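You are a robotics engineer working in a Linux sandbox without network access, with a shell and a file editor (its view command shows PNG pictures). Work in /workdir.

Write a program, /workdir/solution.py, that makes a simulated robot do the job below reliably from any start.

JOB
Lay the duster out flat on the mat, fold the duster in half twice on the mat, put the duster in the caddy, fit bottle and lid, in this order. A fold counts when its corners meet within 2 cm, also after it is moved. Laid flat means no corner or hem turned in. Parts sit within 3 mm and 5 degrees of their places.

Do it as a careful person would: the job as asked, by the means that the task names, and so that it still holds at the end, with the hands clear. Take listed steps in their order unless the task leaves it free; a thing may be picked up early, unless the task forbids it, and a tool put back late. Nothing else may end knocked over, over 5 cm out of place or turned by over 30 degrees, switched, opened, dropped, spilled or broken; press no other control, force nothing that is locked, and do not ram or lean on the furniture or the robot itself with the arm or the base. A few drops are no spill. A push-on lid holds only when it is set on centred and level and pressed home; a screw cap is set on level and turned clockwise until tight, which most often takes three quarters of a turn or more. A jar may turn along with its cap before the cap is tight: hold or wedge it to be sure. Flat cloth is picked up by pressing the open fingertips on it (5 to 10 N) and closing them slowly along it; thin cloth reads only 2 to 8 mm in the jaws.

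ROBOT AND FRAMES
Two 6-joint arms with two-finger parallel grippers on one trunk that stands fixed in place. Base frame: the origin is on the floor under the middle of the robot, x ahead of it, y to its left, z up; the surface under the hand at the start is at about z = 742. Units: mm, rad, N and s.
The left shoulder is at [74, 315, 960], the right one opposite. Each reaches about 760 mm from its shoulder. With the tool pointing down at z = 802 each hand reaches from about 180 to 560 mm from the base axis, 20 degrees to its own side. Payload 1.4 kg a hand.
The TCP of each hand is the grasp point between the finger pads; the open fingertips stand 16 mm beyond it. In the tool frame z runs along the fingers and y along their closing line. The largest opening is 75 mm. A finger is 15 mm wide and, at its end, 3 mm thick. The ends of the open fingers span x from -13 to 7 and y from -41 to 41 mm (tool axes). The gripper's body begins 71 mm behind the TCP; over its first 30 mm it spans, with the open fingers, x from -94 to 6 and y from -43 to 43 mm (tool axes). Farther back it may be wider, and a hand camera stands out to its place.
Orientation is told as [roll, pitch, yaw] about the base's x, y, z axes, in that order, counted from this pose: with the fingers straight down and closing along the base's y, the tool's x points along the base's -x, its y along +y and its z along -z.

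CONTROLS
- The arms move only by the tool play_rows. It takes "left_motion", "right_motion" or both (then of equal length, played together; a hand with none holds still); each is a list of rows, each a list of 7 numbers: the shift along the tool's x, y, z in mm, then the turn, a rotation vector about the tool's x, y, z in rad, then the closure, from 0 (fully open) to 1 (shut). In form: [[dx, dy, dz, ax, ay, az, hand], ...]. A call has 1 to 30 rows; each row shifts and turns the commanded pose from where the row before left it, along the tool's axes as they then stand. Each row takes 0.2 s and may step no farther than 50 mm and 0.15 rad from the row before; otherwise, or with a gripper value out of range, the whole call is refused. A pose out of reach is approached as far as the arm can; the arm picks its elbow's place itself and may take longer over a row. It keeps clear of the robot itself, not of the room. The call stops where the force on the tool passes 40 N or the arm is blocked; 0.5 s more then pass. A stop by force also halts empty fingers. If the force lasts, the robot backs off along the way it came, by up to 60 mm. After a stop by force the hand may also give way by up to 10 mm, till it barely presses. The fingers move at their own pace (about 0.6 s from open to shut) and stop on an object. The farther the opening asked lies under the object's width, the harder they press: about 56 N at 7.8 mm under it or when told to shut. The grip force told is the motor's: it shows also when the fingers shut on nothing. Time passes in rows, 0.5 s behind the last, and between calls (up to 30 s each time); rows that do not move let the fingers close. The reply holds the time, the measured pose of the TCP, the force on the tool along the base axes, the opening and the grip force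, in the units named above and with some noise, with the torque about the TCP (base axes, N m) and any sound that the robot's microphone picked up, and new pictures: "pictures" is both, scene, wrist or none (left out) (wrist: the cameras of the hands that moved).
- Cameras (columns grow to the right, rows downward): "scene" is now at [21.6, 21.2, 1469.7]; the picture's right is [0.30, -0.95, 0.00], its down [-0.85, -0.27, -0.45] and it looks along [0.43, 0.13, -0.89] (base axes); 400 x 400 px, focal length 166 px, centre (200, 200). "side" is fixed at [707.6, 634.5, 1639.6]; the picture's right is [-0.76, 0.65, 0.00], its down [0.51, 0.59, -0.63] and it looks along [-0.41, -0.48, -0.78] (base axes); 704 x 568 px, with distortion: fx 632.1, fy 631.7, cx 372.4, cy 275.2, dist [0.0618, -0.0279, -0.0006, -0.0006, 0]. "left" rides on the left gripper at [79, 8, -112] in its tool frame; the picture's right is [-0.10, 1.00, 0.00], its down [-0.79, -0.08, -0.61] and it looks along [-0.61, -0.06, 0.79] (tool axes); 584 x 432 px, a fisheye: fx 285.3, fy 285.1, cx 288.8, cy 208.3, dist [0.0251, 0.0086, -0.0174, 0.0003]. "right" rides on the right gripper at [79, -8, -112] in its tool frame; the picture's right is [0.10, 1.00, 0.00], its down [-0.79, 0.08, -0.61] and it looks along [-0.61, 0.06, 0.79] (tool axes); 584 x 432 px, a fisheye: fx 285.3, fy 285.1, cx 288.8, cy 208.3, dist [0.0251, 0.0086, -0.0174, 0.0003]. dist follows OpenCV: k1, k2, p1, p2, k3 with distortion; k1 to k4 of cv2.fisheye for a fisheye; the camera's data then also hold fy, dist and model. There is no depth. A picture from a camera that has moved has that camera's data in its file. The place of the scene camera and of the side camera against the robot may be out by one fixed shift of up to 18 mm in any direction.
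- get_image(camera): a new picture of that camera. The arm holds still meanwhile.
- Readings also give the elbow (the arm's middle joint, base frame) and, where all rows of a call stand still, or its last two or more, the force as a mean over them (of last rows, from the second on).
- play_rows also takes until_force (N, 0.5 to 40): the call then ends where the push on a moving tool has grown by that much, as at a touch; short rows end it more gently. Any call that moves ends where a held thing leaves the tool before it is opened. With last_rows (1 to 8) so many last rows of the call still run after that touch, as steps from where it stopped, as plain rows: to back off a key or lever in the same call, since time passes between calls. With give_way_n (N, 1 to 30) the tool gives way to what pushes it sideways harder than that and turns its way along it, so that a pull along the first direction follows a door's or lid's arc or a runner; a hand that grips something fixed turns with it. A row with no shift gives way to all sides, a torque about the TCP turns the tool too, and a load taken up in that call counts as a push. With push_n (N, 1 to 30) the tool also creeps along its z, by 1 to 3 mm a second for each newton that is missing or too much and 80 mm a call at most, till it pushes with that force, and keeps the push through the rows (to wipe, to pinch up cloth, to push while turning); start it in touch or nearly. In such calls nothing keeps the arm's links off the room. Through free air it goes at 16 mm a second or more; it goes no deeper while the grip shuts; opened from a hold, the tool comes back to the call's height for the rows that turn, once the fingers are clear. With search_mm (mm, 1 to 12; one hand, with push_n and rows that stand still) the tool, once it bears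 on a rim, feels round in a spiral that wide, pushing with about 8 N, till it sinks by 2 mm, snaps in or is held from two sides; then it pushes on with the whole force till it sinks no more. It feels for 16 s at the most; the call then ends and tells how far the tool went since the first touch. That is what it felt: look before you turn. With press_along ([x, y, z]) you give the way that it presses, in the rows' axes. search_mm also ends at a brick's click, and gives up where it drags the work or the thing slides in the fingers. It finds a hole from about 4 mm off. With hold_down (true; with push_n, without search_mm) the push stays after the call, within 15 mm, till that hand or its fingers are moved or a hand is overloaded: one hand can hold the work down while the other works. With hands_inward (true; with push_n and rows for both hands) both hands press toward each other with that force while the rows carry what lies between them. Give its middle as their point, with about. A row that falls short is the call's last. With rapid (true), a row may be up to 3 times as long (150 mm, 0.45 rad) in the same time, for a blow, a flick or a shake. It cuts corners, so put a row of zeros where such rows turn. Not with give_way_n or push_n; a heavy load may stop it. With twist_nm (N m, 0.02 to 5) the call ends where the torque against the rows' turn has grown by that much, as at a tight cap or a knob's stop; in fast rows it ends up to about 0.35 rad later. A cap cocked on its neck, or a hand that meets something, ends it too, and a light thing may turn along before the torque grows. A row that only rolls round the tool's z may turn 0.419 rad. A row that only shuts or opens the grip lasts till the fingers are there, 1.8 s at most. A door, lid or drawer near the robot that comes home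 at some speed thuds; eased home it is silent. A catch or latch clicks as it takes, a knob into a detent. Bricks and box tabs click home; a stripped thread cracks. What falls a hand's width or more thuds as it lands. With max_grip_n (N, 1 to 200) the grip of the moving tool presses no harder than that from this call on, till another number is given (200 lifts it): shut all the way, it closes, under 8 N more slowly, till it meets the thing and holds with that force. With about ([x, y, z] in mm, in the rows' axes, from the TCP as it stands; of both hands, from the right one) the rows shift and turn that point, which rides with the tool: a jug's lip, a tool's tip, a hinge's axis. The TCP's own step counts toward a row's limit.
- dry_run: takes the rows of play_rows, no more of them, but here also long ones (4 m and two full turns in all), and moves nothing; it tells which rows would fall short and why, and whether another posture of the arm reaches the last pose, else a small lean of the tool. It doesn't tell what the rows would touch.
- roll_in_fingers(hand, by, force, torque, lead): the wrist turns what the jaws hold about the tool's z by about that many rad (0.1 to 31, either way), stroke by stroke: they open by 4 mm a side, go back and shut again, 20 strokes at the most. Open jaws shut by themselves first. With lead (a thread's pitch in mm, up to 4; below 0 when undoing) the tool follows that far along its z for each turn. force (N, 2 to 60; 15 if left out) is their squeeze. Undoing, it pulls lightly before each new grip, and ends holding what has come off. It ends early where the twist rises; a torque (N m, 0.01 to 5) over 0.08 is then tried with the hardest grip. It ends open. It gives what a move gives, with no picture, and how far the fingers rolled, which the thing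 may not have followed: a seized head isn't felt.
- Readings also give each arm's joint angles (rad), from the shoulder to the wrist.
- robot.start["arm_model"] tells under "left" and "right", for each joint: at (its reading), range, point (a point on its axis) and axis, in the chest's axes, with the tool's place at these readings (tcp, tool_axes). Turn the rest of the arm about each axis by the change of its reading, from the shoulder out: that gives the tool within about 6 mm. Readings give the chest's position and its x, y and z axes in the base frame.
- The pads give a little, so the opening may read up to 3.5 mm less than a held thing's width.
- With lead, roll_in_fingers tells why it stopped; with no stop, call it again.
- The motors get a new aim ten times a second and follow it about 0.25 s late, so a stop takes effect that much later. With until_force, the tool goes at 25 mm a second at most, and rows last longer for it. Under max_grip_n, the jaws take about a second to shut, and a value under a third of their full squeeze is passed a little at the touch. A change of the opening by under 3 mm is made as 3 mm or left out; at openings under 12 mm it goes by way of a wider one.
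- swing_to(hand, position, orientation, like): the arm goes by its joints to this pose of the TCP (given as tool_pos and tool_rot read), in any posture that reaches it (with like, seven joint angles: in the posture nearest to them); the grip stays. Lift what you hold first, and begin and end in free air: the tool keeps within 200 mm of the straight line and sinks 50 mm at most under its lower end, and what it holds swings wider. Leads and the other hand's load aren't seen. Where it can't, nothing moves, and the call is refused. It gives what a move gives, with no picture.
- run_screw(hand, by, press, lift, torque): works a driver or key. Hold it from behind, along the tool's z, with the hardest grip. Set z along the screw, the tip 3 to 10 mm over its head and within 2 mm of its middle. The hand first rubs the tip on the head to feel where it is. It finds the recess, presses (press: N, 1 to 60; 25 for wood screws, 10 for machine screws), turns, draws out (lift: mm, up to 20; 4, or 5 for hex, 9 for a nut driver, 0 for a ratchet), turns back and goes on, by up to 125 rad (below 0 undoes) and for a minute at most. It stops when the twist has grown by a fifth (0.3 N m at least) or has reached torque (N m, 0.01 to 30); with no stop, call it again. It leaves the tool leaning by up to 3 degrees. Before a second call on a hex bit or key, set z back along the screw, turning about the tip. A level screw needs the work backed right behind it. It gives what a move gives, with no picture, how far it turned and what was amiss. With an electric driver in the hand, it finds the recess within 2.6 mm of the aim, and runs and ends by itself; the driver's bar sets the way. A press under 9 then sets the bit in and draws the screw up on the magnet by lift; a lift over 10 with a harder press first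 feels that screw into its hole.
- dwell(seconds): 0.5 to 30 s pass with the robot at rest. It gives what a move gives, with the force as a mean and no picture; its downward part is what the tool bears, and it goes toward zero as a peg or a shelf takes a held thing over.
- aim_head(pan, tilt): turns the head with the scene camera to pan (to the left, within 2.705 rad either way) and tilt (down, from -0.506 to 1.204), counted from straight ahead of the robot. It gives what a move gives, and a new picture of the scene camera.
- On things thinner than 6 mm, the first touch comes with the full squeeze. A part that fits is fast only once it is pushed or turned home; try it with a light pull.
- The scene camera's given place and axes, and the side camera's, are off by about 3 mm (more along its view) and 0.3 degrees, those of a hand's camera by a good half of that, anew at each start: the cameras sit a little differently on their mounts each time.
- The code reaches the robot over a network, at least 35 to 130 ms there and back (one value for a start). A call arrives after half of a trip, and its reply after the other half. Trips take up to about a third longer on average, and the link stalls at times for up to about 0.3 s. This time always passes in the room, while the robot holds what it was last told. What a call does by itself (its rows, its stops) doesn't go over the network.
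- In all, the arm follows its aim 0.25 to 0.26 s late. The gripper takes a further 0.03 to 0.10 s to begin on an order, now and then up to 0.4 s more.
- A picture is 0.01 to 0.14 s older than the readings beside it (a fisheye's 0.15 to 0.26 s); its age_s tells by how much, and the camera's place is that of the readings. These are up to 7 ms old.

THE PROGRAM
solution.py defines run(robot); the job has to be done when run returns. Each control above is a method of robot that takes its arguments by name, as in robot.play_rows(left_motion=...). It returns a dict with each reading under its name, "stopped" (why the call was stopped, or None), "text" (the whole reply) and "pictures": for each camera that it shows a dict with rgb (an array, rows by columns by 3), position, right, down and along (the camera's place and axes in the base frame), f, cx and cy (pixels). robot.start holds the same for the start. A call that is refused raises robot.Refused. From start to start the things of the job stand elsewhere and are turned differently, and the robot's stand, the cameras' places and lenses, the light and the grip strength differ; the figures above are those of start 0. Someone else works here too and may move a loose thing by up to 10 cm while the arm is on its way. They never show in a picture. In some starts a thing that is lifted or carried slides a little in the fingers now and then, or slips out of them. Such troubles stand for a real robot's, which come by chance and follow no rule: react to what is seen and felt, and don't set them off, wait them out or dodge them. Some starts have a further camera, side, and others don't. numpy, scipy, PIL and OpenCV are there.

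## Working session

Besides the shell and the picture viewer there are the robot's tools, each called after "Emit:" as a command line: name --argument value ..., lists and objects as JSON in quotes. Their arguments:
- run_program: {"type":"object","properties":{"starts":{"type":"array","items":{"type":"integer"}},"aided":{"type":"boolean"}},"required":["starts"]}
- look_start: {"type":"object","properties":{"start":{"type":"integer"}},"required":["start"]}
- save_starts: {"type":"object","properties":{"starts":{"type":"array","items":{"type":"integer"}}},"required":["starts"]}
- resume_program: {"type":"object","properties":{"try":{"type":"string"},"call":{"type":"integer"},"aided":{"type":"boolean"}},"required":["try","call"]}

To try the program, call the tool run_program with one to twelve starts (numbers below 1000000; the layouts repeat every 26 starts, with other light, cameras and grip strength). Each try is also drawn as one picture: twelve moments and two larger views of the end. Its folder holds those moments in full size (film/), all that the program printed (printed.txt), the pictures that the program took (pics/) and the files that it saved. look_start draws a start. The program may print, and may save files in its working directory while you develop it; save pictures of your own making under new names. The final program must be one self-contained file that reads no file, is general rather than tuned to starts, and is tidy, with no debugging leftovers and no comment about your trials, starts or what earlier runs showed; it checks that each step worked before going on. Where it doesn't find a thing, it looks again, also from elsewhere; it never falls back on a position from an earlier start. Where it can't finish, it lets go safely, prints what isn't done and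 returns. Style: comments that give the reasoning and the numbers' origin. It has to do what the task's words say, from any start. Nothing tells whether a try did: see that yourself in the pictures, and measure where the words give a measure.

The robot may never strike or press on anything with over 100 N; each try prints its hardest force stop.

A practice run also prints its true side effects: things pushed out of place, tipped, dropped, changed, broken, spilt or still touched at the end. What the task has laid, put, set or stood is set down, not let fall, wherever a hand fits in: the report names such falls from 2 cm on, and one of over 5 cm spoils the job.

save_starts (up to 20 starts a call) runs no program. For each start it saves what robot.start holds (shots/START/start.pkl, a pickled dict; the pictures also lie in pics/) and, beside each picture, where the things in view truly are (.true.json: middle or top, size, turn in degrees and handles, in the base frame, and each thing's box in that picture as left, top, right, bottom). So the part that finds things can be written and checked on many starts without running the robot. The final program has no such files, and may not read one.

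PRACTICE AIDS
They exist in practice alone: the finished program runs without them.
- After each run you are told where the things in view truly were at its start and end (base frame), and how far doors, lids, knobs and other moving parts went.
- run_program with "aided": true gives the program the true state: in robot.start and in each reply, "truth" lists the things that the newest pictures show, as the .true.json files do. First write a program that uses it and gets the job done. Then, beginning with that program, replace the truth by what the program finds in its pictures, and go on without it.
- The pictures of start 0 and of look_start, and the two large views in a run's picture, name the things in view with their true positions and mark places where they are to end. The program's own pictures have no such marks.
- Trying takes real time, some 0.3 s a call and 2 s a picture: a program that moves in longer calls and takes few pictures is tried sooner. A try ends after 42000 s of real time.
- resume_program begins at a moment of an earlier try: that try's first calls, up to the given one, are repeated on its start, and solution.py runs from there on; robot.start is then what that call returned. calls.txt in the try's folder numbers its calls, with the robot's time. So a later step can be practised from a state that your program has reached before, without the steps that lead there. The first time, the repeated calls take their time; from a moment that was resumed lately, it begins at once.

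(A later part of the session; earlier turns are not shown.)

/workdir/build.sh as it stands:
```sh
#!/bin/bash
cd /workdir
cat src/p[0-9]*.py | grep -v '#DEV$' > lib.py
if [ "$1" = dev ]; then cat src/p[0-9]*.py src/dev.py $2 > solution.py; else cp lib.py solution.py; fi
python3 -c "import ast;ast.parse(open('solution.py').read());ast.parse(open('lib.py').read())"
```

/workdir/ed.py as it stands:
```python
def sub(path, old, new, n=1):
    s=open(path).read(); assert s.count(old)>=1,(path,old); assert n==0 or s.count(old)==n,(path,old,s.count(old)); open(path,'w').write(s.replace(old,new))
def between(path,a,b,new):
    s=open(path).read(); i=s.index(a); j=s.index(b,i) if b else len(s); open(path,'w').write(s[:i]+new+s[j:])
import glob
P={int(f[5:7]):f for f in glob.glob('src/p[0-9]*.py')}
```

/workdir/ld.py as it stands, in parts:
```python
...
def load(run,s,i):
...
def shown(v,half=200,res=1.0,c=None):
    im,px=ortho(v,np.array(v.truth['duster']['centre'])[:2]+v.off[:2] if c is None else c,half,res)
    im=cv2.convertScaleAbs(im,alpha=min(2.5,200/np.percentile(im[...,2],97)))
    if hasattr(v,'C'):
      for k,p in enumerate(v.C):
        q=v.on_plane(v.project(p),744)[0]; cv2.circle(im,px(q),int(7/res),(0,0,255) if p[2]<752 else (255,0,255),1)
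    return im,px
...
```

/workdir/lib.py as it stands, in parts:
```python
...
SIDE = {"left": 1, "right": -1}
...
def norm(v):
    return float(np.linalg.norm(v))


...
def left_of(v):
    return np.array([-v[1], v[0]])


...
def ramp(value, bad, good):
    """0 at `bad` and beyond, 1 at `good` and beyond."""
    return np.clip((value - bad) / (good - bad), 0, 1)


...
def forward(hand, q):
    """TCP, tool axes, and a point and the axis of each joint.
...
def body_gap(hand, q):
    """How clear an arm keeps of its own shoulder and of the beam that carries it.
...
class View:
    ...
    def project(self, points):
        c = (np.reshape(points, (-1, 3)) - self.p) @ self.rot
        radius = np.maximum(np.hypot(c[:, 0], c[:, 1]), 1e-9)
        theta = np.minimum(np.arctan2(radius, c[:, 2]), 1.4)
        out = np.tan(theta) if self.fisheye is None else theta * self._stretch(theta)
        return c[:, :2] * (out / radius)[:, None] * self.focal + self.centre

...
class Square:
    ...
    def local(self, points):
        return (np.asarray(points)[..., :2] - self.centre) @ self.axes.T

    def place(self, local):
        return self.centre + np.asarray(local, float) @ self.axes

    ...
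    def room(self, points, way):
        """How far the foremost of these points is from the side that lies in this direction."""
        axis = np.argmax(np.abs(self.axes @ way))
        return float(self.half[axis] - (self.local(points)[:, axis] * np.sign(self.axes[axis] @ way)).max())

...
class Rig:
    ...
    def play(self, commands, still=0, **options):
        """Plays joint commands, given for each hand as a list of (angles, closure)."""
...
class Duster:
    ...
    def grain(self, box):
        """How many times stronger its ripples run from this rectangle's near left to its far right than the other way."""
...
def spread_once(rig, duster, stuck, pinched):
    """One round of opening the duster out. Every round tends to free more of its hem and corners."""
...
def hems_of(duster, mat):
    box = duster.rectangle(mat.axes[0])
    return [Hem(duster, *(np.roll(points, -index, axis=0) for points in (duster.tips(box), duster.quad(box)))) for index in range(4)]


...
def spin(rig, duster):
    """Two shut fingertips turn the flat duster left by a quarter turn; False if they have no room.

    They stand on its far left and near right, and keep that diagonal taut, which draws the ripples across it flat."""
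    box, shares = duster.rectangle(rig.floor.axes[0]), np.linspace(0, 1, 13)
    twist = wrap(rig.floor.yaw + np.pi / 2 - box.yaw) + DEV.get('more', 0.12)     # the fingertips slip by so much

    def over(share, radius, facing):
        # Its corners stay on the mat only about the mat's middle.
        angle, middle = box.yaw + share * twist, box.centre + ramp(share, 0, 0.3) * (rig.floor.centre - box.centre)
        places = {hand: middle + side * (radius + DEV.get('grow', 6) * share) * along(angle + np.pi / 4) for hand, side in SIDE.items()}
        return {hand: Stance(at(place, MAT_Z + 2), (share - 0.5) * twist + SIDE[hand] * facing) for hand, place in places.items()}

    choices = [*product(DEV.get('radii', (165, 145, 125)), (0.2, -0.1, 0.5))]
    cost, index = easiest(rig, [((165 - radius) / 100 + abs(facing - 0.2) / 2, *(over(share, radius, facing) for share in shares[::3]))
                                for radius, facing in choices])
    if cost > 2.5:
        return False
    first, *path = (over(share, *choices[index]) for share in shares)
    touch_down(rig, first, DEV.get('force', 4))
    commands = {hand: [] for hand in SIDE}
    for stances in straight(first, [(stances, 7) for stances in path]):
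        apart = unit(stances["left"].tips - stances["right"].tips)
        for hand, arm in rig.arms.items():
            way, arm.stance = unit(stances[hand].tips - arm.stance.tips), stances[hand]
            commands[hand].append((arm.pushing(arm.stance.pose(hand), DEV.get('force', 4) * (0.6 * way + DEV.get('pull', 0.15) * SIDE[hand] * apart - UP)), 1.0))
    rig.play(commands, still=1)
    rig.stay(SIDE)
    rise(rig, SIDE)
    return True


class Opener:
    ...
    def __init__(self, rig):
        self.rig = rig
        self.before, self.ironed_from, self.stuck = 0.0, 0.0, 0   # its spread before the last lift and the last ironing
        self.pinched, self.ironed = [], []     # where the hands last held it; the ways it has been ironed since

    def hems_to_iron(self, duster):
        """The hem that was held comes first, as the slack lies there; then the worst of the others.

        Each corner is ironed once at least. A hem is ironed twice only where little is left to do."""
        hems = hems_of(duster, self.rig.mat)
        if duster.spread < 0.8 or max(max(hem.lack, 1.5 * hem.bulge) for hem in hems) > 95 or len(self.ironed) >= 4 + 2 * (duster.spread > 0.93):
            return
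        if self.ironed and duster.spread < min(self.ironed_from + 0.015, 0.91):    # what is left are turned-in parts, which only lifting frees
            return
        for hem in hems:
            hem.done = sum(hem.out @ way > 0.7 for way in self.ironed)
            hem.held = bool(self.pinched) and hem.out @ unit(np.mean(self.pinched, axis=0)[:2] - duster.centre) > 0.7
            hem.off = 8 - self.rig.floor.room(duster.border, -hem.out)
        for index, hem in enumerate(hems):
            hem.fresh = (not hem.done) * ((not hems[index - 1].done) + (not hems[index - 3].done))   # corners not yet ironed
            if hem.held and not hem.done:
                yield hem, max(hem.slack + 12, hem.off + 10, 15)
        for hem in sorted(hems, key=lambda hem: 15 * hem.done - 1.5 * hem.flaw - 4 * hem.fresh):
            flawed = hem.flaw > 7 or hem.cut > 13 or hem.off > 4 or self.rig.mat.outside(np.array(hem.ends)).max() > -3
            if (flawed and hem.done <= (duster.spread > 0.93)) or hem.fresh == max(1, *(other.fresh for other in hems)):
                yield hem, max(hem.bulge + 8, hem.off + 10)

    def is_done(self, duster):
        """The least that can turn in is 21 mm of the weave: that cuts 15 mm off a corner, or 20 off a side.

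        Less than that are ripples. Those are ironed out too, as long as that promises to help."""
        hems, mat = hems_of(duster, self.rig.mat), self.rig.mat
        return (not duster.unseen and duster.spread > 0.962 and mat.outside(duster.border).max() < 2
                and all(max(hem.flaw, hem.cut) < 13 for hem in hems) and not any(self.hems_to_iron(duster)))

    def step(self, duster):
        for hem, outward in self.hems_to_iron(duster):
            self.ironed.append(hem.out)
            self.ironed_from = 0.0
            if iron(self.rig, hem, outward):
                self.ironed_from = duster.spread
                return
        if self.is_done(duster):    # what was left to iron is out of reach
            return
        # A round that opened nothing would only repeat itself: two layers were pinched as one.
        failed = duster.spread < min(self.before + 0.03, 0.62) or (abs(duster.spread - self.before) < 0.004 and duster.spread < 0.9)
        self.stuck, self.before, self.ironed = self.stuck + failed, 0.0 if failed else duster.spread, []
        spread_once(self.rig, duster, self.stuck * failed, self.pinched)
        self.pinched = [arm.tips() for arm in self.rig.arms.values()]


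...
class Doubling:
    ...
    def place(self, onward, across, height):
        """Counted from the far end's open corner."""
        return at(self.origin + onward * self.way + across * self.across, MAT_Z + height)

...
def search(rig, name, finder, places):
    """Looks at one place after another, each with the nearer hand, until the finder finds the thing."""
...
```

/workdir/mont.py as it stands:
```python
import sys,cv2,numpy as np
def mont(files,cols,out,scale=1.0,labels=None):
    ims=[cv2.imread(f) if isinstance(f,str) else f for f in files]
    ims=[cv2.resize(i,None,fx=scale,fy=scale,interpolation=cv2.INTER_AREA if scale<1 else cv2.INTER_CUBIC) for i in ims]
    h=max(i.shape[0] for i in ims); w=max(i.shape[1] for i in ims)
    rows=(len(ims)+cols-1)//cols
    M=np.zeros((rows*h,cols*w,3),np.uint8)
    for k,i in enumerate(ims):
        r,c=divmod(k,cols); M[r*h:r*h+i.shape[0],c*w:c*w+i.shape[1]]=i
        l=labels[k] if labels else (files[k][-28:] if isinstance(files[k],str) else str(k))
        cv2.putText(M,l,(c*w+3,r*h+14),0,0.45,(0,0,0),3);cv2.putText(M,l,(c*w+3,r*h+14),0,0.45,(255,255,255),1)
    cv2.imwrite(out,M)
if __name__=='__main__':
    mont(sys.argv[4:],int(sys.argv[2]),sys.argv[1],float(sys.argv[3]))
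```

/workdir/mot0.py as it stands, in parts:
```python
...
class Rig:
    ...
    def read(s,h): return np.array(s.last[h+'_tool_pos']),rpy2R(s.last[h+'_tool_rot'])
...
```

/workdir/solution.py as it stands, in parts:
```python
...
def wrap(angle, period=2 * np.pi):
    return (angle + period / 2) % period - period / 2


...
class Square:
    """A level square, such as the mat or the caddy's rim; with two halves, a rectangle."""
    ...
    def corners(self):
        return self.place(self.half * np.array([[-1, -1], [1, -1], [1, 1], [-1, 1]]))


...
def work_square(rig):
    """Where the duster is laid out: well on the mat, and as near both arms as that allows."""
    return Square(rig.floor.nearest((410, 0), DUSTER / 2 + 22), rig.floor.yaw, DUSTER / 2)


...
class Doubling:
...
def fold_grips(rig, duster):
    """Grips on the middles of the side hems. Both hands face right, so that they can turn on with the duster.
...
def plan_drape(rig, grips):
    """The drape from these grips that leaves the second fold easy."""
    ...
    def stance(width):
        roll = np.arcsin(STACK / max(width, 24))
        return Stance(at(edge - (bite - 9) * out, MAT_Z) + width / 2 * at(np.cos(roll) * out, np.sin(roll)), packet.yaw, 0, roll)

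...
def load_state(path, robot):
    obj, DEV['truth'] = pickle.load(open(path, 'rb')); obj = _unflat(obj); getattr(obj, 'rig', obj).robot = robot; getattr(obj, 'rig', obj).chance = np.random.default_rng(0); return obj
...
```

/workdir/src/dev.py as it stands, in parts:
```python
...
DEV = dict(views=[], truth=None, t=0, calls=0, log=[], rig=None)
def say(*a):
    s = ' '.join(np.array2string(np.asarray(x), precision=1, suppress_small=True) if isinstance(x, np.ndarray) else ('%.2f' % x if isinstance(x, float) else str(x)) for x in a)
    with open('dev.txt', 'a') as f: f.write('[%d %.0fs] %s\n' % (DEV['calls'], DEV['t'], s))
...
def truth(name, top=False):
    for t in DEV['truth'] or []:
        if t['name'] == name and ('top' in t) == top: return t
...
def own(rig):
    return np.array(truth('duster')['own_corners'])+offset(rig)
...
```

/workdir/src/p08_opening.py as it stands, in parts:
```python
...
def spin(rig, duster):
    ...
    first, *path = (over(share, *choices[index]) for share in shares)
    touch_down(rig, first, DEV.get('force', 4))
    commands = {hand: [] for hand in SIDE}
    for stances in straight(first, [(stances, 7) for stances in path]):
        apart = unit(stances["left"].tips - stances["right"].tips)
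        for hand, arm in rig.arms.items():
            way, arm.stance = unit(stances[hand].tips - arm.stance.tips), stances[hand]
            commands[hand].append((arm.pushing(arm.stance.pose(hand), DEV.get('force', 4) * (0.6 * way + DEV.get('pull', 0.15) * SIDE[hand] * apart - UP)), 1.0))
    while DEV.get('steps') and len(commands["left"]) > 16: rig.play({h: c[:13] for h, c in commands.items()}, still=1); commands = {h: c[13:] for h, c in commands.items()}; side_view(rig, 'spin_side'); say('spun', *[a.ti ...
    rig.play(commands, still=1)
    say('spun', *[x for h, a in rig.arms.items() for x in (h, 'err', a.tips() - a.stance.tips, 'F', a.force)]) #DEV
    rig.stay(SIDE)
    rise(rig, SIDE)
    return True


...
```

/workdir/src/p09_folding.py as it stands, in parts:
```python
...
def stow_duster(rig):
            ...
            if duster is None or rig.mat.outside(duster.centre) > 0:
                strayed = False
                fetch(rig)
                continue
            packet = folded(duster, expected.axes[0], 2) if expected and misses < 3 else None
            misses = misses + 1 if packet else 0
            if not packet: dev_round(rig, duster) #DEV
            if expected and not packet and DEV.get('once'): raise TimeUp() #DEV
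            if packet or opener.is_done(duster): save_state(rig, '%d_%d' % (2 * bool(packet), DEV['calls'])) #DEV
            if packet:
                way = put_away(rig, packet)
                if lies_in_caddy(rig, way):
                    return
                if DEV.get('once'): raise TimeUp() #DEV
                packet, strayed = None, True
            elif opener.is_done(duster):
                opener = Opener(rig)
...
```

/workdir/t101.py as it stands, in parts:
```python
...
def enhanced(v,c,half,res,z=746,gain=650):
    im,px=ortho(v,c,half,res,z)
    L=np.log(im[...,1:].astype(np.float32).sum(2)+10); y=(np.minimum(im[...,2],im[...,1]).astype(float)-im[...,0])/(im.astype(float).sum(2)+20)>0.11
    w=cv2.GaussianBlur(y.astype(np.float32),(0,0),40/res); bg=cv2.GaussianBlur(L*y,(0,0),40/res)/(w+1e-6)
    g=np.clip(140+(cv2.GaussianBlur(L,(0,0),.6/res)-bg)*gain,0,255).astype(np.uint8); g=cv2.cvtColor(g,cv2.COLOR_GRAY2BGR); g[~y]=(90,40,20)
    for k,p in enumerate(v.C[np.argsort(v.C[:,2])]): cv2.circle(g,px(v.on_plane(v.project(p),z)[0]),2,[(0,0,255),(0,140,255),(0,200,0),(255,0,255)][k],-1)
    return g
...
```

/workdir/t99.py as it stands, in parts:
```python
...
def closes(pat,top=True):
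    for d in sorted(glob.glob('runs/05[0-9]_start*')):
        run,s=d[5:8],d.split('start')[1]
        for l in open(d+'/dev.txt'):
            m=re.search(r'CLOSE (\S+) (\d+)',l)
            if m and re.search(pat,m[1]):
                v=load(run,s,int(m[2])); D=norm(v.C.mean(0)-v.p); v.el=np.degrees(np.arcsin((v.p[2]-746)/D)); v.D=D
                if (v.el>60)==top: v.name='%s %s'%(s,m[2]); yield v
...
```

Emit:
resume_program --try "047_start64" --call 100 --aided true

```text
start 64: the program ran to its end; ended at 250 s after 18 calls; force stops 0; side effects: none; picture: runs/055_start64/film.png
truly, at the start (base frame, mm): duster middle [474.0, 141.0, 763.0], its own corners [[491.0, 145.0, 743.0], [497.0, 56.0, 753.0], [500.0, 198.0, 761.0], [501.0, 248.0, 743.0]], 24% lying open; mat top [480.0, 150.0, 742.0], turned -90.0 degrees; caddy top [440.0, -195.0, 744.0], turned -90.0 degrees; polish bottle middle [736.0, 417.0, 792.0], turned -101.0 degrees; caddy lid middle [421.0, 558.0, 760.0], turned -118.0 degrees; caddy middle [464.0, -195.0, 767.0], turned -90.0 degrees
truly, at the end (base frame, mm): duster middle [477.0, 152.0, 743.0], its own corners [[352.0, -9.0, 744.0], [646.0, 23.0, 743.0], [600.0, 315.0, 743.0], [315.0, 279.0, 746.0]], 98% lying open; mat top [480.0, 150.0, 742.0], turned -90.0 degrees; caddy top [440.0, -195.0, 744.0], turned -90.0 degrees; polish bottle middle [736.0, 417.0, 792.0], turned -101.0 degrees; caddy lid middle [421.0, 558.0, 760.0], turned -118.0 degrees; caddy middle [464.0, -195.0, 767.0], turned -90.0 degrees; leaflet middle [831.0, 96.0, 873.0], turned -93.0 degrees
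```

```bash
cd /workdir; grep -v "  tips\|view" runs/055_start64/dev.txt | cut -c1-220; python3 - <<'EOF'
from ld import *
ims=[];labs=[]
for i in range(3,8):
    v=load('055',64,i)
    if v is None: break
    ims.append(shown(v,260,1.4,np.array([480.,150]))[0]); labs.append('%d %s'%(i,v.label))
mont(ims,4,'v/a.png',1.0,labs)
EOF
```

```text
[2 217s] ROUND 0 spread 1.00 true 1.00 top 751.00 gaps [297.  296.  293.  295.  420.  415.1] unseen 0 [0.9, 0.78, 0.76, 0.18]
[2 217s] GRAIN 1.4997795
[2 217s] SPIN [448.1 117.9] twist 1.69 cost 0.26 (165, 0.2)
[9 232s] spun [543.  289.  745.8] [411.8 -10.9 744.4] [298.4 288.1 292.1 296.4 417.9 412.8] 752.00
[11 235s] spun [484.9 313.7 745.6] [489.4 -21.8 744.7] [299.1 296.3 292.1 297.8 418.  420. ] 752.00
[13 239s] spun [407. 299. 745.] [548.4  -4.3 747.4] [297.9 292.1 293.5 297.2 416.5 418.2] 752.00
[14 242s] spun left err [-5.3  0.6  0.8] F [5.3 2.8 3.2] right err [-0.3  2.4  5.9] F [-10.6  -6.7   5.9]
[18 250s] ROUND 1 spread 0.97 true 0.98 top 751.00 gaps [295.7 295.6 287.3 290.4 408.  418.5] unseen 0 [1.0, 1.0, 0.96, 0.4]
[18 250s] GRAIN 1.1696657
[18 250s] flat? flaw [2.7 1.6 3.3 5.4] cut [1.8 2.2 6.4 6.4] out -44.95 yaw 0.11[ WARN:0@0.517] global loadsave.cpp:275 findDecoder imread_('runs/055_start64/views/007.png'): can't open/read file: check file path/integrity
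```

View /workdir/v/a.png

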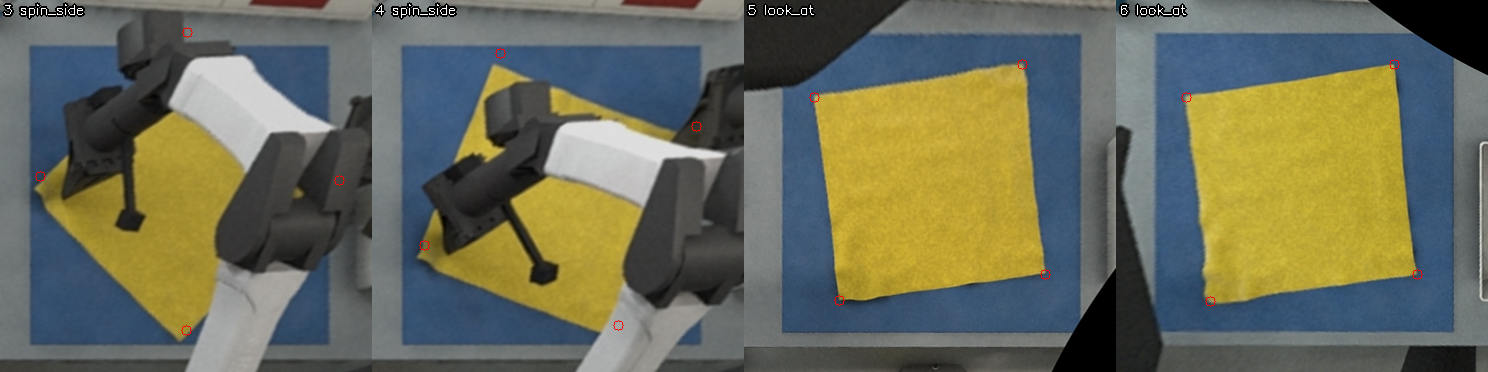

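```bash
cd /workdir; cat > t110.py <<'EOF'
import glob,os,numpy as np,time
os.makedirs('/tmp/t110',exist_ok=True); os.chdir('/tmp/t110')
G={'__name__':'sol'}; exec(compile(open('/workdir/solution.py').read(),'sol','exec'),G); globals().update(G)
log=[]; G['say']=lambda *a:log.append(a)
class Fake:
    def __init__(s,c,yaw): s.b=Square(c,yaw,(147.5,147.5))
    def rectangle(s,w): return s.b
    def quad(s,b): return b.corners()
seen=set()
for f in sorted(glob.glob('/workdir/runs/05[0-3]_start*/state_0_*.pkl')):
    rig=load_state(f,None); key=tuple((rig.mat.centre/25).round())+(rig.floor.half.min()<205,)
    if key in seen: continue
    seen.add(key); out=''
    for c in (work_square(rig).centre,rig.floor.centre):
        try:
            g=fold_grips(rig,Fake(c,rig.floor.yaw+0.04)); plan_drape(rig,g)
            out+=' | %s skew %.2f %.2f pitch %.1f %.1f plan %.2f'%(c.round(),*[wrap(x.stance.yaw+np.pi/2-0.04-rig.floor.yaw) for x in g.values()],*[x.stance.pitch for x in g.values()],log[-1][1])
        except Failed as e: out+=' | %s %s'%(c.round(),e)
    print(f.split('/')[3],rig.floor.half.round(),out,flush=True)
EOF
time python3 t110.py
```

```text
050_start74 [210. 203.]  | [410. -25.] skew -0.00 -0.00 pitch -0.0 -0.0 plan 3.98 | [434. -59.] skew -0.00 -0.00 pitch -0.0 -0.0 plan 3.98
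050_start75 [210. 210.]  | [442.  10.] skew -0.00 -0.00 pitch -0.0 -0.0 plan 3.68 | [483.  50.] skew -0.00 -0.00 pitch -0.0 -0.0 plan 3.68
050_start77 [210. 210.]  | [410.   0.] skew 0.00 0.00 pitch -0.0 -0.0 plan 5.72 | [369.  -1.] skew 0.00 0.00 pitch -0.0 -0.0 plan 5.72
050_start78 [210. 210.]  | [410.  60.] skew 0.00 0.10 pitch -0.0 -0.0 plan 4.09 | [381. 100.] skew 0.00 0.10 pitch -0.0 -0.3 plan 4.15
050_start79 [210. 206.]  | [430.  60.] skew -0.00 0.05 pitch -0.0 -0.0 plan 3.74 | [470.  96.] skew -0.00 0.05 pitch -0.0 -0.1 plan 3.91
050_start81 [210. 210.]  | [410.  -7.] skew -0.00 -0.00 pitch -0.0 -0.0 plan 5.59 | [374. -48.] skew -0.00 -0.00 pitch -0.0 -0.0 plan 5.59
050_start82 [210. 210.]  | [410.   0.] skew 0.00 0.00 pitch -0.0 -0.0 plan 3.97 | [417.  -2.] skew 0.00 0.00 pitch -0.0 -0.0 plan 3.97
050_start84 [210. 210.]  | [453.  10.] skew -0.00 -0.00 pitch -0.0 -0.0 plan 3.93 | [493.  50.] skew 0.00 0.00 pitch -0.0 -0.0 plan 3.93
052_start86 [201. 209.]  | [410.   8.] skew -0.00 -0.00 pitch -0.0 -0.0 plan 3.51 | [433.  47.] skew -0.00 -0.00 pitch -0.0 -0.1 plan 3.67
052_start87 [210. 190.]  | [492. 105.] skew -0.00 0.10 pitch -0.0 -0.0 plan 5.81 | [533. 125.] the duster's hems are out of reach
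052_start89 [210. 210.]  | [492.  56.] skew 0.00 0.00 pitch -0.0 -0.0 plan 5.51 | [532.  96.] skew 0.00 0.00 pitch -0.0 -0.2 plan 5.33
052_start90 [210. 210.]  | [448. 107.] skew -0.00 0.15 pitch -0.0 -0.0 plan 3.99 | [488. 147.] skew -0.00 0.10 pitch -0.0 -0.2 plan 4.35
052_start91 [210. 186.]  | [429. -10.] skew -0.00 -0.00 pitch -0.0 -0.0 plan 5.98 | [469. -26.] skew -0.00 -0.00 pitch -0.0 -0.0 plan 5.98
052_start92 [200. 210.]  | [410.   0.] skew -0.00 -0.00 pitch -0.0 -0.0 plan 3.40 | [432.  -3.] skew -0.00 -0.00 pitch -0.0 -0.0 plan 3.40
052_start93 [210. 200.]  | [446.  55.] skew -0.00 0.05 pitch -0.0 -0.0 plan 3.75 | [486.  86.] skew -0.00 0.05 pitch -0.0 -0.0 plan 3.75
052_start94 [210. 210.]  | [441.  -0.] skew 0.00 0.00 pitch -0.0 -0.0 plan 4.59 | [481.   1.] skew 0.00 0.00 pitch -0.0 -0.0 plan 4.59
052_start97 [180. 203.]  | [410. -27.] skew 0.00 0.00 pitch -0.0 -0.0 plan 4.37 | [412. -60.] skew 0.00 0.00 pitch -0.0 -0.0 plan 4.37
053_start103 [174. 210.]  | [410.   0.] skew 0.00 0.00 pitch -0.0 -0.0 plan 5.51 | [406.  -1.] skew 0.00 0.00 pitch -0.0 -0.0 plan 5.51
053_start104 [180. 210.]  | [410.  60.] skew 0.00 0.10 pitch -0.0 -0.0 plan 3.51 | [412. 101.] skew 0.00 0.10 pitch -0.0 -0.2 plan 3.83
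053_start109 [178. 184.]  | [410. 109.] skew -0.00 0.15 pitch -0.0 -0.1 plan 4.75 | [410. 123.] skew -0.00 0.15 pitch -0.0 -0.2 plan 4.44
053_start98 [202. 203.]  | [410.  58.] skew 0.00 0.10 pitch -0.0 -0.0 plan 3.67 | [434.  91.] skew -0.00 0.05 pitch -0.0 -0.2 plan 4.01
053_start99 [201. 206.]  | [410. 110.] skew -0.00 0.15 pitch -0.0 -0.1 plan 3.78 | [433. 146.] skew -0.00 0.15 pitch -0.0 -0.2 plan 3.97
real	2m53.602s
user	2m15.024s
sys	0m0.192s
```

```bash
cd /workdir; cat > pp.py <<'EOF'
from ed import *
sub(P[8],"+ DEV.get('more', 0.12)     # the fingertips slip by so much","+ 0.05     # the fingertips slip a little")
sub(P[8],'''        # Its corners stay on the mat only about the mat's middle.
        angle, middle = box.yaw + share * twist, box.centre + ramp(share, 0, 0.3) * (rig.floor.centre - box.centre)
''','''        angle, middle = box.yaw + share * twist, box.centre + ramp(share, 0, 0.3) * (pivot - box.centre)
''')
sub(P[8],'''    def over(share, radius, facing):
''','''    pivot = rig.floor.place((rig.floor.local(rig.mat.centre)[0], 0))    # the free corners would catch on the mat's edge

    def over(share, radius, facing):
''')
sub(P[8],"slip a little\n\n    pivot","slip a little\n    pivot")
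sub(P[8],"DEV.get('grow', 6)","6")
sub(P[8],"DEV.get('pull', 0.3)","0.15",0) if "DEV.get('pull', 0.3)" in open(P[8]).read() else None
sub(P[8],"DEV.get('pull', 0.15)","0.15")
sub(P[8],"DEV.get('force', 4)","4",2)
sub(P[8],"DEV.get('radii', (165, 145, 125))","(165, 145, 125)")
between(P[8],"    while DEV.get('steps')","    rig.play(commands, still=1)\n    say('spun'","")
sub(P[8],'''        self.pinched, self.ironed = [], []     # where the hands last held it; the ways it has been ironed since
''','''        self.pinched, self.ironed = [], []     # where the hands last held it; the ways it has been ironed since
        self.askew, self.spun = False, False   # since then: whether its grain was seen to lie wrong, and has been turned
''')
sub(P[8],'''            hem.off = 8 - self.rig.floor.room(duster.border, -hem.out)
''','''            # It is to lie on the mat, and no farther off than the hands can reach to fold it.
            hem.off = max(8 - self.rig.floor.room(duster.border, -hem.out), (hem.out[0] < -0.7) * (duster.centre[0] - 500))
''')
sub(P[8],"    def is_done(self, duster):","    def is_flat(self, duster):")
sub(P[8],'''    def step(self, duster):
        for hem''','''    def is_done(self, duster):
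        """The weave gives along one diagonal, and its ripples run that way. Unless that is from near right to far left,
        the second fold shears the layers apart. Light and grain alone make the one look up to 1.3 times the other."""
        if duster.spread > 0.88 and not self.spun:
            self.askew |= duster.grain(duster.rectangle(self.rig.floor.axes[0])) > 1.33
        if duster.spread > 0.88: say('GRAIN', float(duster.grain(duster.rectangle(self.rig.floor.axes[0]))), self.askew, *(['p%d' % (np.prod((own(self.rig)[2] - own(self.rig)[0])[:2]) > 0)] if truth('duster') else [])) #DEV
        return not self.askew and self.is_flat(duster)

    def step(self, duster):
        if self.askew and self.is_flat(duster):
            self.askew, self.spun = False, True
            if spin(self.rig, duster):
                ways = [hem.out for hem in hems_of(duster, self.rig.mat) if any(hem.out @ way > 0.7 for way in self.ironed)]
                self.pinched, self.ironed, self.ironed_from = [], [left_of(way) for way in ways], 0.0
            return
        for hem''')
sub(P[8],"        if self.is_done(duster):    # what was","        if self.is_flat(duster):    # what was")
sub(P[8],'''        spread_once(self.rig, duster, self.stuck * failed, self.pinched)
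''','''        self.askew = self.spun = False
        spread_once(self.rig, duster, self.stuck * failed, self.pinched)
''')
sub(P[9],"            if packet or opener.is_done(duster): save_state","            if packet or (duster.spread > 0.96 and opener.is_flat(duster)): save_state")
EOF
python3 pp.py; ./build.sh dev e24.py; cat t99.py; cat t101.py | head -30
```

```text
import sys,re,glob
from ld import *
def closes(pat,top=True):
    for d in sorted(glob.glob('runs/05[0-9]_start*')):
        run,s=d[5:8],d.split('start')[1]
        for l in open(d+'/dev.txt'):
            m=re.search(r'CLOSE (\S+) (\d+)',l)
            if m and re.search(pat,m[1]):
                v=load(run,s,int(m[2])); D=norm(v.C.mean(0)-v.p); v.el=np.degrees(np.arcsin((v.p[2]-746)/D)); v.D=D
                if (v.el>60)==top: v.name='%s %s'%(s,m[2]); yield v
if __name__=='__main__':
    ims=[];labs=[]
    for v in closes(sys.argv[1]):
        c=v.C.mean(0)[:2]; cen=np.array(v.truth['duster']['centre'])[:2]+v.off[:2]; c=c+0.3*(cen-c)
        im,px=ortho(v,c,60,0.4,748)
        L=np.log(im[...,1:].astype(np.float32).sum(2)+10); y=(np.minimum(im[...,2],im[...,1]).astype(float)-im[...,0])/(im.astype(float).sum(2)+20)>0.11
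        w=cv2.GaussianBlur(y.astype(np.float32),(0,0),25); bg=cv2.GaussianBlur(L*y,(0,0),25)/(w+1e-6)
        g=np.clip(140+(cv2.GaussianBlur(L,(0,0),1.2)-bg)*650,0,255).astype(np.uint8); g=cv2.cvtColor(g,cv2.COLOR_GRAY2BGR); g[~y]=(90,40,20)
        for k,p in enumerate(v.C[np.argsort(v.C[:,2])]): cv2.circle(g,px(v.on_plane(v.project(p),748)[0]),3,[(0,0,255),(0,140,255),(0,200,0),(255,0,255)][k],-1)
        ims.append(g); labs.append('%s gap %.0f el %.0f D %.0f'%(v.name,max(norm(a-b) for a in v.C for b in v.C),v.el,v.D))
    print(len(ims)); mont(ims[int(sys.argv[2]):int(sys.argv[3])],5,'v/a.png',1.0,labs[int(sys.argv[2]):int(sys.argv[3])])
import sys,re,glob
from ld import *
def strips(runs):
    for d in sorted(sum((glob.glob(f'runs/{r}_start*') for r in runs),[])):
        run,s=d[5:8],d.split('start')[1]; st=0; ids=[]
        for l in open(d+'/dev.txt'):
            if '] drape ' in l: st=1; ids=[]; way=np.array([float(x) for x in re.search(r'way \[(.*?)\]',l)[1].split()])/100
            m=re.search(r'view (\d+) (look_at|fold_twice)',l)
            if st and m: ids.append(int(m[1]))
            if st and 'FOLD size' in l:
                st=0; v=load(run,s,ids[0]); v.name=s+' %d'%ids[0]; v.way=way; v.ids=ids; v.run=run; v.s=s; yield v
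def enhanced(v,c,half,res,z=746,gain=650):
    im,px=ortho(v,c,half,res,z)
    L=np.log(im[...,1:].astype(np.float32).sum(2)+10); y=(np.minimum(im[...,2],im[...,1]).astype(float)-im[...,0])/(im.astype(float).sum(2)+20)>0.11
    w=cv2.GaussianBlur(y.astype(np.float32),(0,0),40/res); bg=cv2.GaussianBlur(L*y,(0,0),40/res)/(w+1e-6)
    g=np.clip(140+(cv2.GaussianBlur(L,(0,0),.6/res)-bg)*gain,0,255).astype(np.uint8); g=cv2.cvtColor(g,cv2.COLOR_GRAY2BGR); g[~y]=(90,40,20)
    for k,p in enumerate(v.C[np.argsort(v.C[:,2])]): cv2.circle(g,px(v.on_plane(v.project(p),z)[0]),2,[(0,0,255),(0,140,255),(0,200,0),(255,0,255)][k],-1)
    return g
if __name__=='__main__':
    ims=[];labs=[]
    for v in strips(sys.argv[1].split(',')):
        c=np.array(v.truth['duster']['centre'])[:2]+v.off[:2]; o=np.argsort(v.C[:,0])
        ims.append(enhanced(v,c,175,1.0)); labs.append('%s near %.0f far %.0f'%(v.name,norm(v.C[o[0]]-v.C[o[1]]),norm(v.C[o[2]]-v.C[o[3]])))
    mont(ims,4,'v/a.png',1.0,labs)
```

```bash
cd /workdir; cat > t111.py <<'EOF'
from t99 import *
from t101 import enhanced
ims=[];labs=[]
for top in (True,False):
  for v in closes(sys.argv[1],top):
    c=v.C.mean(0)[:2]; cen=np.array(v.truth['duster']['centre'])[:2]+v.off[:2]; c=c+0.2*(cen-c)
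    if top: ims.append(enhanced(v,c,50,1/3,748))
    else:
        u,w=v.project(v.C.mean(0))[0].astype(int); im=cv2.resize(v.rgb[max(w-75,0):w+45,max(u-60,0):u+60,::-1],(300,300),interpolation=cv2.INTER_CUBIC); im=cv2.convertScaleAbs(im,alpha=220/np.percentile(im[...,2],97))
        for k,p in enumerate(v.C[np.argsort(v.C[:,2])]): q=(v.project(p)[0]-(u-60,w-75)+.5)*2.5; cv2.circle(im,(int(q[0]),int(q[1])),2,[(0,0,255),(0,140,255),(0,200,0),(255,0,255)][k],-1)
        ims.append(im)
    labs.append('%s gap %.0f el %.0f'%(v.name,max(norm(a-b) for a in v.C for b in v.C),v.el))
print(len(ims)); a,b=int(sys.argv[2]),int(sys.argv[3]); mont(ims[a:b],5,'v/a.png',1.0,labs[a:b])
EOF
python3 t111.py packet 0 20
```

```text
52/workdir/t99.py:9: RuntimeWarning: invalid value encountered in arcsin
  v=load(run,s,int(m[2])); D=norm(v.C.mean(0)-v.p); v.el=np.degrees(np.arcsin((v.p[2]-746)/D)); v.D=D
```

View /workdir/v/a.png

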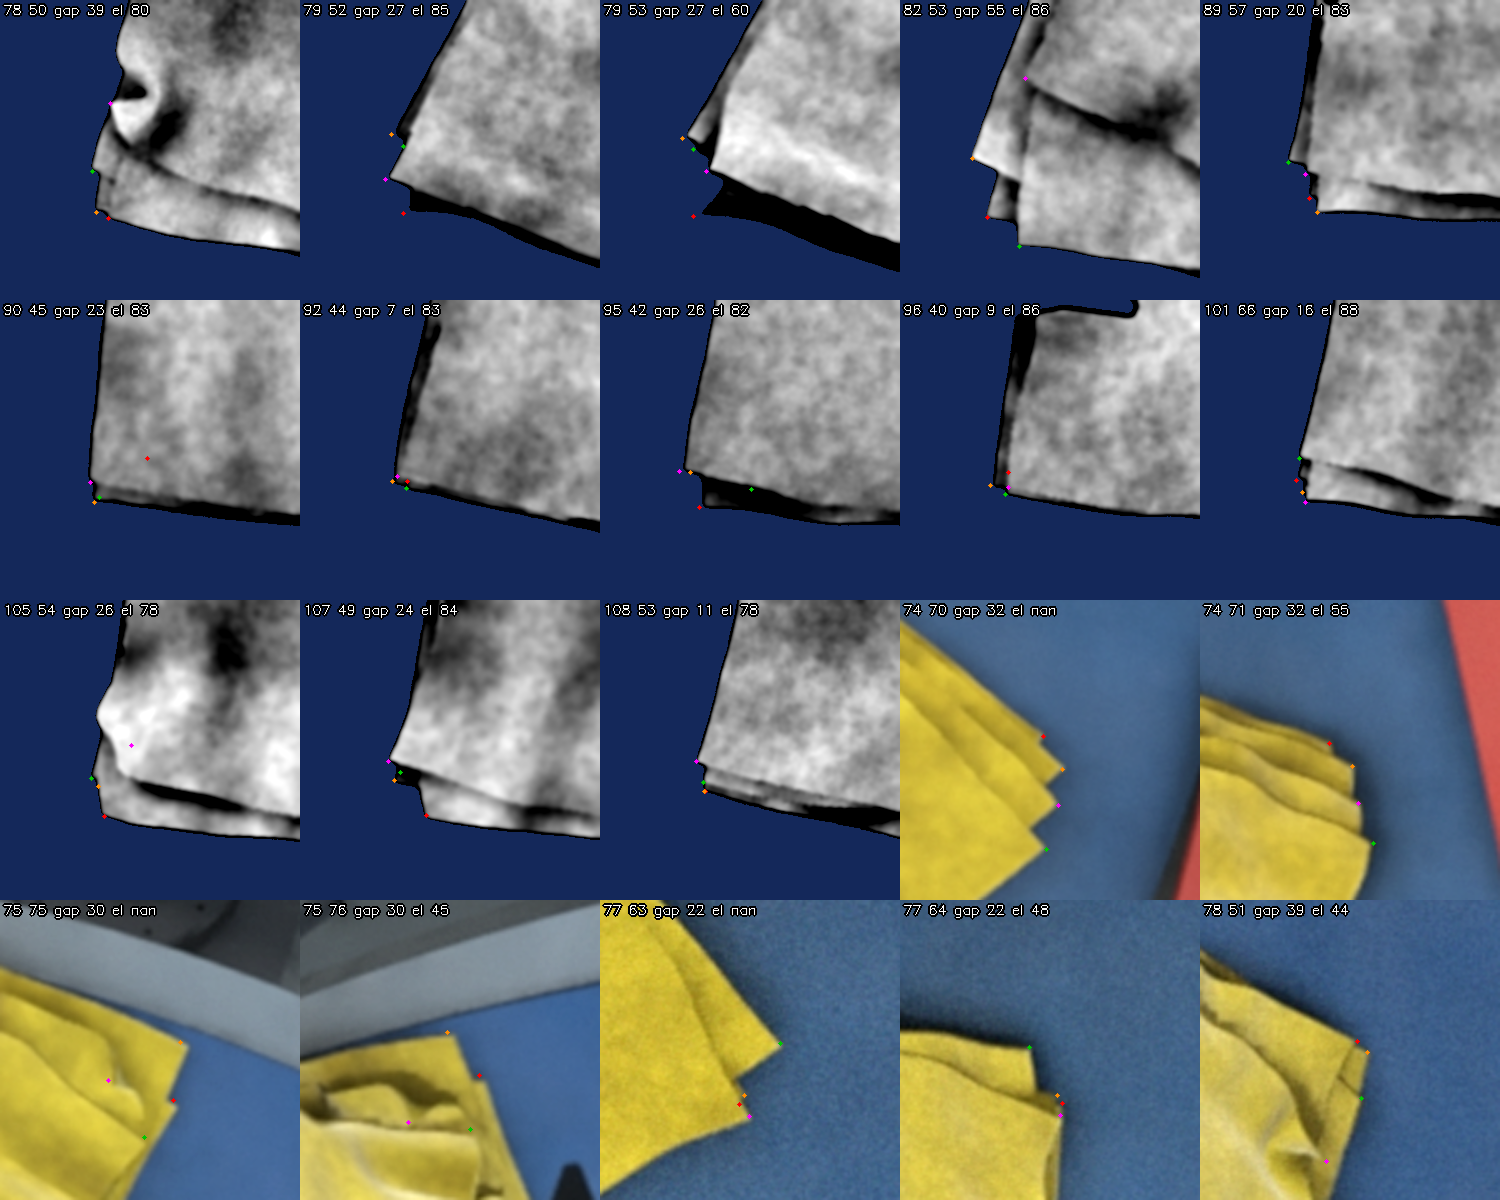

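```bash
cd /workdir; python3 - <<'EOF'
import pickle,glob,numpy as np
for d in sorted(glob.glob('runs/05[0-3]_start*')):
    last=None
    for f in sorted(glob.glob(d+'/views/*.pkl')):
        dd,label,tr,calls,mat=pickle.load(open(f,'rb'))
        cur={t['name']:np.r_[t['centre'][:2],t['yaw']] for t in tr or [] if t['name'] in('caddy','polish bottle','caddy lid') and 'centre' in t}
        if last:
            for n in cur:
                if n in last and np.abs(cur[n]-last[n]).max()>2.5: print(d[5:],f[-7:-4],calls,n,(cur[n]-last[n]).round())
        last=cur
EOF
grep -B9 "STOPPED" runs/053_start106/dev.txt | grep -v view | cut -c1-250;  grep -B5 -m1 "SHORT" runs/053_start101/dev.txt | cut -c1-200; grep -B4 -m1 "SHORT" runs/053_start108/dev.txt | cut -c1-200
```

```text
050_start75 084 403 caddy [  3. -58.   4.]
050_start75 086 408 caddy [  4. -60.   1.]
052_start86 074 384 caddy [ -3. -13.   4.]
052_start87 029 186 caddy [ 0. -5. -1.]
052_start91 070 296 polish bottle [-209. -272.  -42.]
052_start91 071 304 polish bottle [3. 0. 1.]
052_start91 074 315 polish bottle [ 159. -350.  -51.]
052_start91 079 339 caddy lid [ -27. -296.  338.]
052_start91 080 348 caddy lid [ 4. -1.  0.]
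052_start91 083 359 caddy lid [  60. -349.   -1.]
052_start91 084 367 caddy lid [  -3.    2. -359.]
052_start92 062 259 polish bottle [-143. -335.  -42.]
052_start92 066 278 polish bottle [ 114. -347.   43.]
052_start92 071 302 caddy lid [  17. -394.  -76.]
052_start92 072 311 caddy lid [-1.  3.  0.]
052_start92 075 322 caddy lid [ -18. -348.    0.]
052_start92 076 330 caddy lid [4. 0. 0.]
052_start95 060 231 polish bottle [-219. -384.  -50.]
052_start95 061 240 polish bottle [-4.  6.  0.]
052_start95 064 251 polish bottle [ 161. -247.  -33.]
052_start95 069 275 caddy lid [ -60. -453.  266.]
052_start95 070 283 caddy lid [ 4. -1.  0.]
052_start95 073 295 caddy lid [  53. -298.    0.]
052_start95 076 309 caddy lid [3. 6. 0.]
052_start95 077 311 caddy lid [-1. -3.  0.]
052_start95 079 319 caddy lid [-58. 293.   1.]
052_start95 083 340 caddy lid [  54. -296.    0.]
052_start95 084 346 caddy lid [2. 3. 0.]
052_start95 086 354 caddy lid [3. 4. 0.]
052_start95 089 364 caddy lid [-63. 291.   1.]
052_start95 090 373 caddy lid [ 3. -1.  0.]
052_start95 093 385 caddy lid [  61. -290.    0.]
052_start95 094 393 caddy lid [4. 0. 0.]
053_start98 032 191 caddy [ -4. -14.   5.]
[93 201s] pressed right err [2.7 3.  1.5] F [1.6 1.5 4.5] left err [-0.2  0.4  0.7] F [ 5.2 -0.6  6.7]
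[94 204s] slid right lacking [  2.6 -10.4] z 745.16 F [0.3 4.1 2.1] left lacking [-3.1  0.8] z 745.31 F [-12.6  -3.1   4.7]
[102 220s] ROUND 4 spread 0.97 true 0.98 top 748.00 gaps [276.7 281.1 292.2 290.1 413.1 392.6] unseen 0 [1.0, 1.0, 0.61, 0.23]
[102 220s] flat? flaw [5.2 2.4 3.7 6.5] cut [13.9 13.9  3.9  3.9] out -24.30 yaw 0.02
[102 220s] flat? flaw [5.2 2.4 3.7 6.5] cut [13.9 13.9  3.9  3.9] out -24.30 yaw 0.02
[102 220s] IRON [298.6 -59.9] [573.7 -54.7] lack 19.86 bulge 5.73 slack 7.23 outward 13.73 aside [0. 0.] insets (11, 11)
[107 233s] pressed right err [-3.6 -2.7 -1.7] F [-2.  -0.4  6.1] left err [ 2.  -4.9  5.5] F [ 0.  -1.9  5.4]
[108 235s] STOPPED stopped in row 8 (right hand): the force on the tool passed its limit at 40 N (the readings are from after the stop); the commanded pose is now the measured one | 
[221 489s] ROUND 11 spread 0.94 true 0.94 top 757.00 gaps [284.  294.  279.  294.  406.6 407.5] unseen 0 [1.0, 1.0, 0.57, 0.41]
[221 489s] flat? flaw [14.6  5.  21.8  6.3] cut [0. 0. 0. 0.] out -7.03 yaw -0.00
[221 489s] flat? flaw [14.6  5.  21.8  6.3] cut [0. 0. 0. 0.] out -7.03 yaw -0.00
[221 489s] IRON [ 280.8 -112.1] [ 561.1 -112.3] lack 14.64 bulge 5.16 slack 5.62 outward 13.16 aside [11.3 -0. ] insets (11, 11)
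[226 501s] pressed left err [21.   4.4  2.9] F [1.1 0.1 8. ] right err [ 0.8 -6.5 -0.1] F [5.1 1.7 6.5]
[227 503s] SHORT ["row 6 (row 6: the arm would meet the robot's body; short by 19.0 mm and 0.07 rad)"] gap 15.64 [[0.948, 0.763, 1.72, 0.281, 1.571, 1.216], [0.298, 1.278, 0.66, 1.076, 1.694, 1.185]]
[37 85s] view 11 pinch left 280 [-1.   2.3 -0.1  0.2  0.1  0. ] [[308, -42, 743], [344, -86, 743], [380, -140, 743], [337, -168, 777]] 0.23
[41 90s] PINCH left Spot [299.6 -39.9 744. ] q 0.00 angle 0.00 own 0 16.63 bite 42 draw 0.00 cost 2.05 yaw 47 pitch -0.00 shift [-0.2  3.   0. ] err [-2.9  1.7  1.4] F [ 2.1 -3.9 10.2]
[43 94s] lifted [1.8]
[49 105s] lay way 1 start -230.58 end 98.42 twist -0.07 width 214.90 overhang [20. 20.] cost 0.45
[53 117s] SHORT ["row 1 (row 1: the arm can't take that pose from this posture; short by 0.0 mm and 0.07 rad)"] gap 56.11 [[0.237, 1.119, 1.045, 0.94, 1.293, 1.409], [0.379, 0.941, 1.305, 0.591, 1.347
```

```bash
cd /workdir; python3 - <<'EOF'
import re,glob,numpy as np
from lib import *
for f in sorted(glob.glob('runs/0[45]*/dev.txt')):
    prev=-9
    for l in open(f):
        m=re.search(r"\[(\d+) .*SHORT.*robot's body; short by (\S+) mm.*gap (\S+) (\[\[.*\]\])",l)
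        if m:
            if int(m[1])-prev>5:
                q=np.array(eval(m[4])); print(f[5:17],m[1],'short',m[2],'armsgap',m[3],'body',[round(float(body_gap(h,x))) for h,x in zip(SIDE,q)],[forward(h,x)[0].round().tolist() for h,x in zip(SIDE,q)], q[:,0])
            prev=int(m[1])
EOF
for a in "053_start98 191" "052_start86 384" "052_start87 186"; do set -- $a; echo $a; awk -v n=$2 '{c=substr($1,2)+0} c>=n-14 && c<=n' runs/$1/dev.txt | grep -v "view\|flat" | cut -c1-200 | tail -5; done; sed -n '/^HAND_BALLS/,/^def gap/p' src/p01_geometry.py; grep -n "rig.room\[" src/*.py
```

```text
047_start72/ 129 short 4.0 armsgap 24.78 body [109, 16] [[527.0, 222.0, 759.0], [243.0, 212.0, 767.0]] [0.079 1.122]
050_start81/ 234 short 16.0 armsgap 30.51 body [1, 111] [[233.0, -145.0, 769.0], [511.0, -158.0, 759.0]] [1.098 0.225]
050_start83/ 374 short 11.0 armsgap 25.85 body [94, -4] [[501.0, -8.0, 758.0], [248.0, -17.0, 765.0]] [0.606 0.92 ]
050_start83/ 404 short 19.0 armsgap 20.67 body [91, -7] [[520.0, -22.0, 757.0], [251.0, -26.0, 764.0]] [0.608 0.949]
052_start96/ 321 short 15.0 armsgap 17.32 body [6, 93] [[307.0, -167.0, 768.0], [519.0, -187.0, 759.0]] [1.014 0.154]
053_start101 227 short 19.0 armsgap 15.64 body [-1, 87] [[303.0, -109.0, 765.0], [568.0, -123.0, 760.0]] [0.948 0.298]
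053_start106 198 short 23.0 armsgap 5.96 body [-3, 81] [[299.0, -86.0, 766.0], [568.0, -82.0, 761.0]] [0.931 0.34 ]
053_start108 177 short 9.0 armsgap 15.09 body [2, 88] [[302.0, -149.0, 769.0], [627.0, -159.0, 764.0]] [0.991 0.163]
053_start98 191
[178 385s] PINCH left Corner [293.5   7.7 752.5] q 0.19 angle 1.06 own 0 4.64 bite 45 draw 0.00 cost 0.00 yaw 24 pitch -0.00 shift [-0.2 -0.7  0. ] err [-1.6  1.6  0.2] F [-2.7  2.8  8.9]
[178 385s] PINCH right Corner [ 495.4 -133.7  744. ] q 0.30 angle 1.50 own 3 3.51 bite 42 draw 18.91 cost 1.91 yaw -5 pitch -0.00 shift [0. 0. 0.] err [-1.6 -0.4  0.9] F [-1.3 -1.3  7.9]
[180 389s] lifted [3.6, 2.3]
[184 399s] lay way -1 start 216.92 end -145.44 twist -1.03 width 218.46 overhang [27.7 41.3] cost 0.37
052_start86 384
[371 810s] lifted [6.0, 7.8]
[376 821s] lay way -1 start 216.20 end -135.60 twist -0.21 width 205.49 overhang [45.6 41.6] cost 0.20
052_start87 186
[172 404s] lifted [2.4]
[179 416s] lay way 1 start -313.00 end 87.00 twist -0.52 width 289.80 overhang [20. 20.] cost 0.45
HAND_BALLS = np.array([(-8, 0, -22, 24), (-24, 0, -55, 38), (-44, 0, -88, 52), (-44, 52, -80, 26),
                       (-44, -52, -80, 26), (-80, 29, -86, 21), (-80, -29, -86, 21), (-8, 29, -86, 21), (-8, -29, -86, 21),
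                       (-44, 0, -135, 40), (35, 0, -118, 22), (84, 0, -116, 24)], float)
FINGER_BALLS = np.array([(-3, 30, 0, 22), (-3, -30, 0, 22), (-25, 44, -45, 26), (-25, -44, -45, 26)], float)   # open


def balls(hand, q):
    """Balls that cover the hand, wrist and arm at these joint angles: x, y, z, radius."""
    p, rot, points, axes = forward(hand, q)
    shoulder, elbow, wrist, last = points[1:5]
    arm = [last, last + 62 * SIDE[hand] * axes[4]] + [*np.linspace(wrist, elbow, 5), (shoulder + elbow) / 2, shoulder]
    radii = [44, 44, 52, 62, 64, 74, 76, 44, 44]    # the forearm is cranked, so it needs larger ones
    return np.vstack([np.c_[p + HAND_BALLS[:, :3] @ rot.T, HAND_BALLS[:, 3]], np.c_[arm, radii]])


def gap(a, b):
src/p10_parts_work.py:160:    rig.room["caddy"] = Square(caddy.centre, caddy.yaw, RIM_HALF + 3), RIM_Z + 2
src/p10_parts_work.py:161:    rig.room["well"] = Square(well_of(caddy), caddy.yaw, 21), WELL_Z + 2
src/p10_parts_work.py:192:    del rig.room["things"]
src/p10_parts_work.py:196:    left = np.clip(min(mat.local(rig.room["lid"][0].corners())[:, 1].min() - 8, bottle[1] - 45), DUSTER / 2, MAT_HALF)
src/p10_parts_work.py:295:            del rig.room[name]
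```

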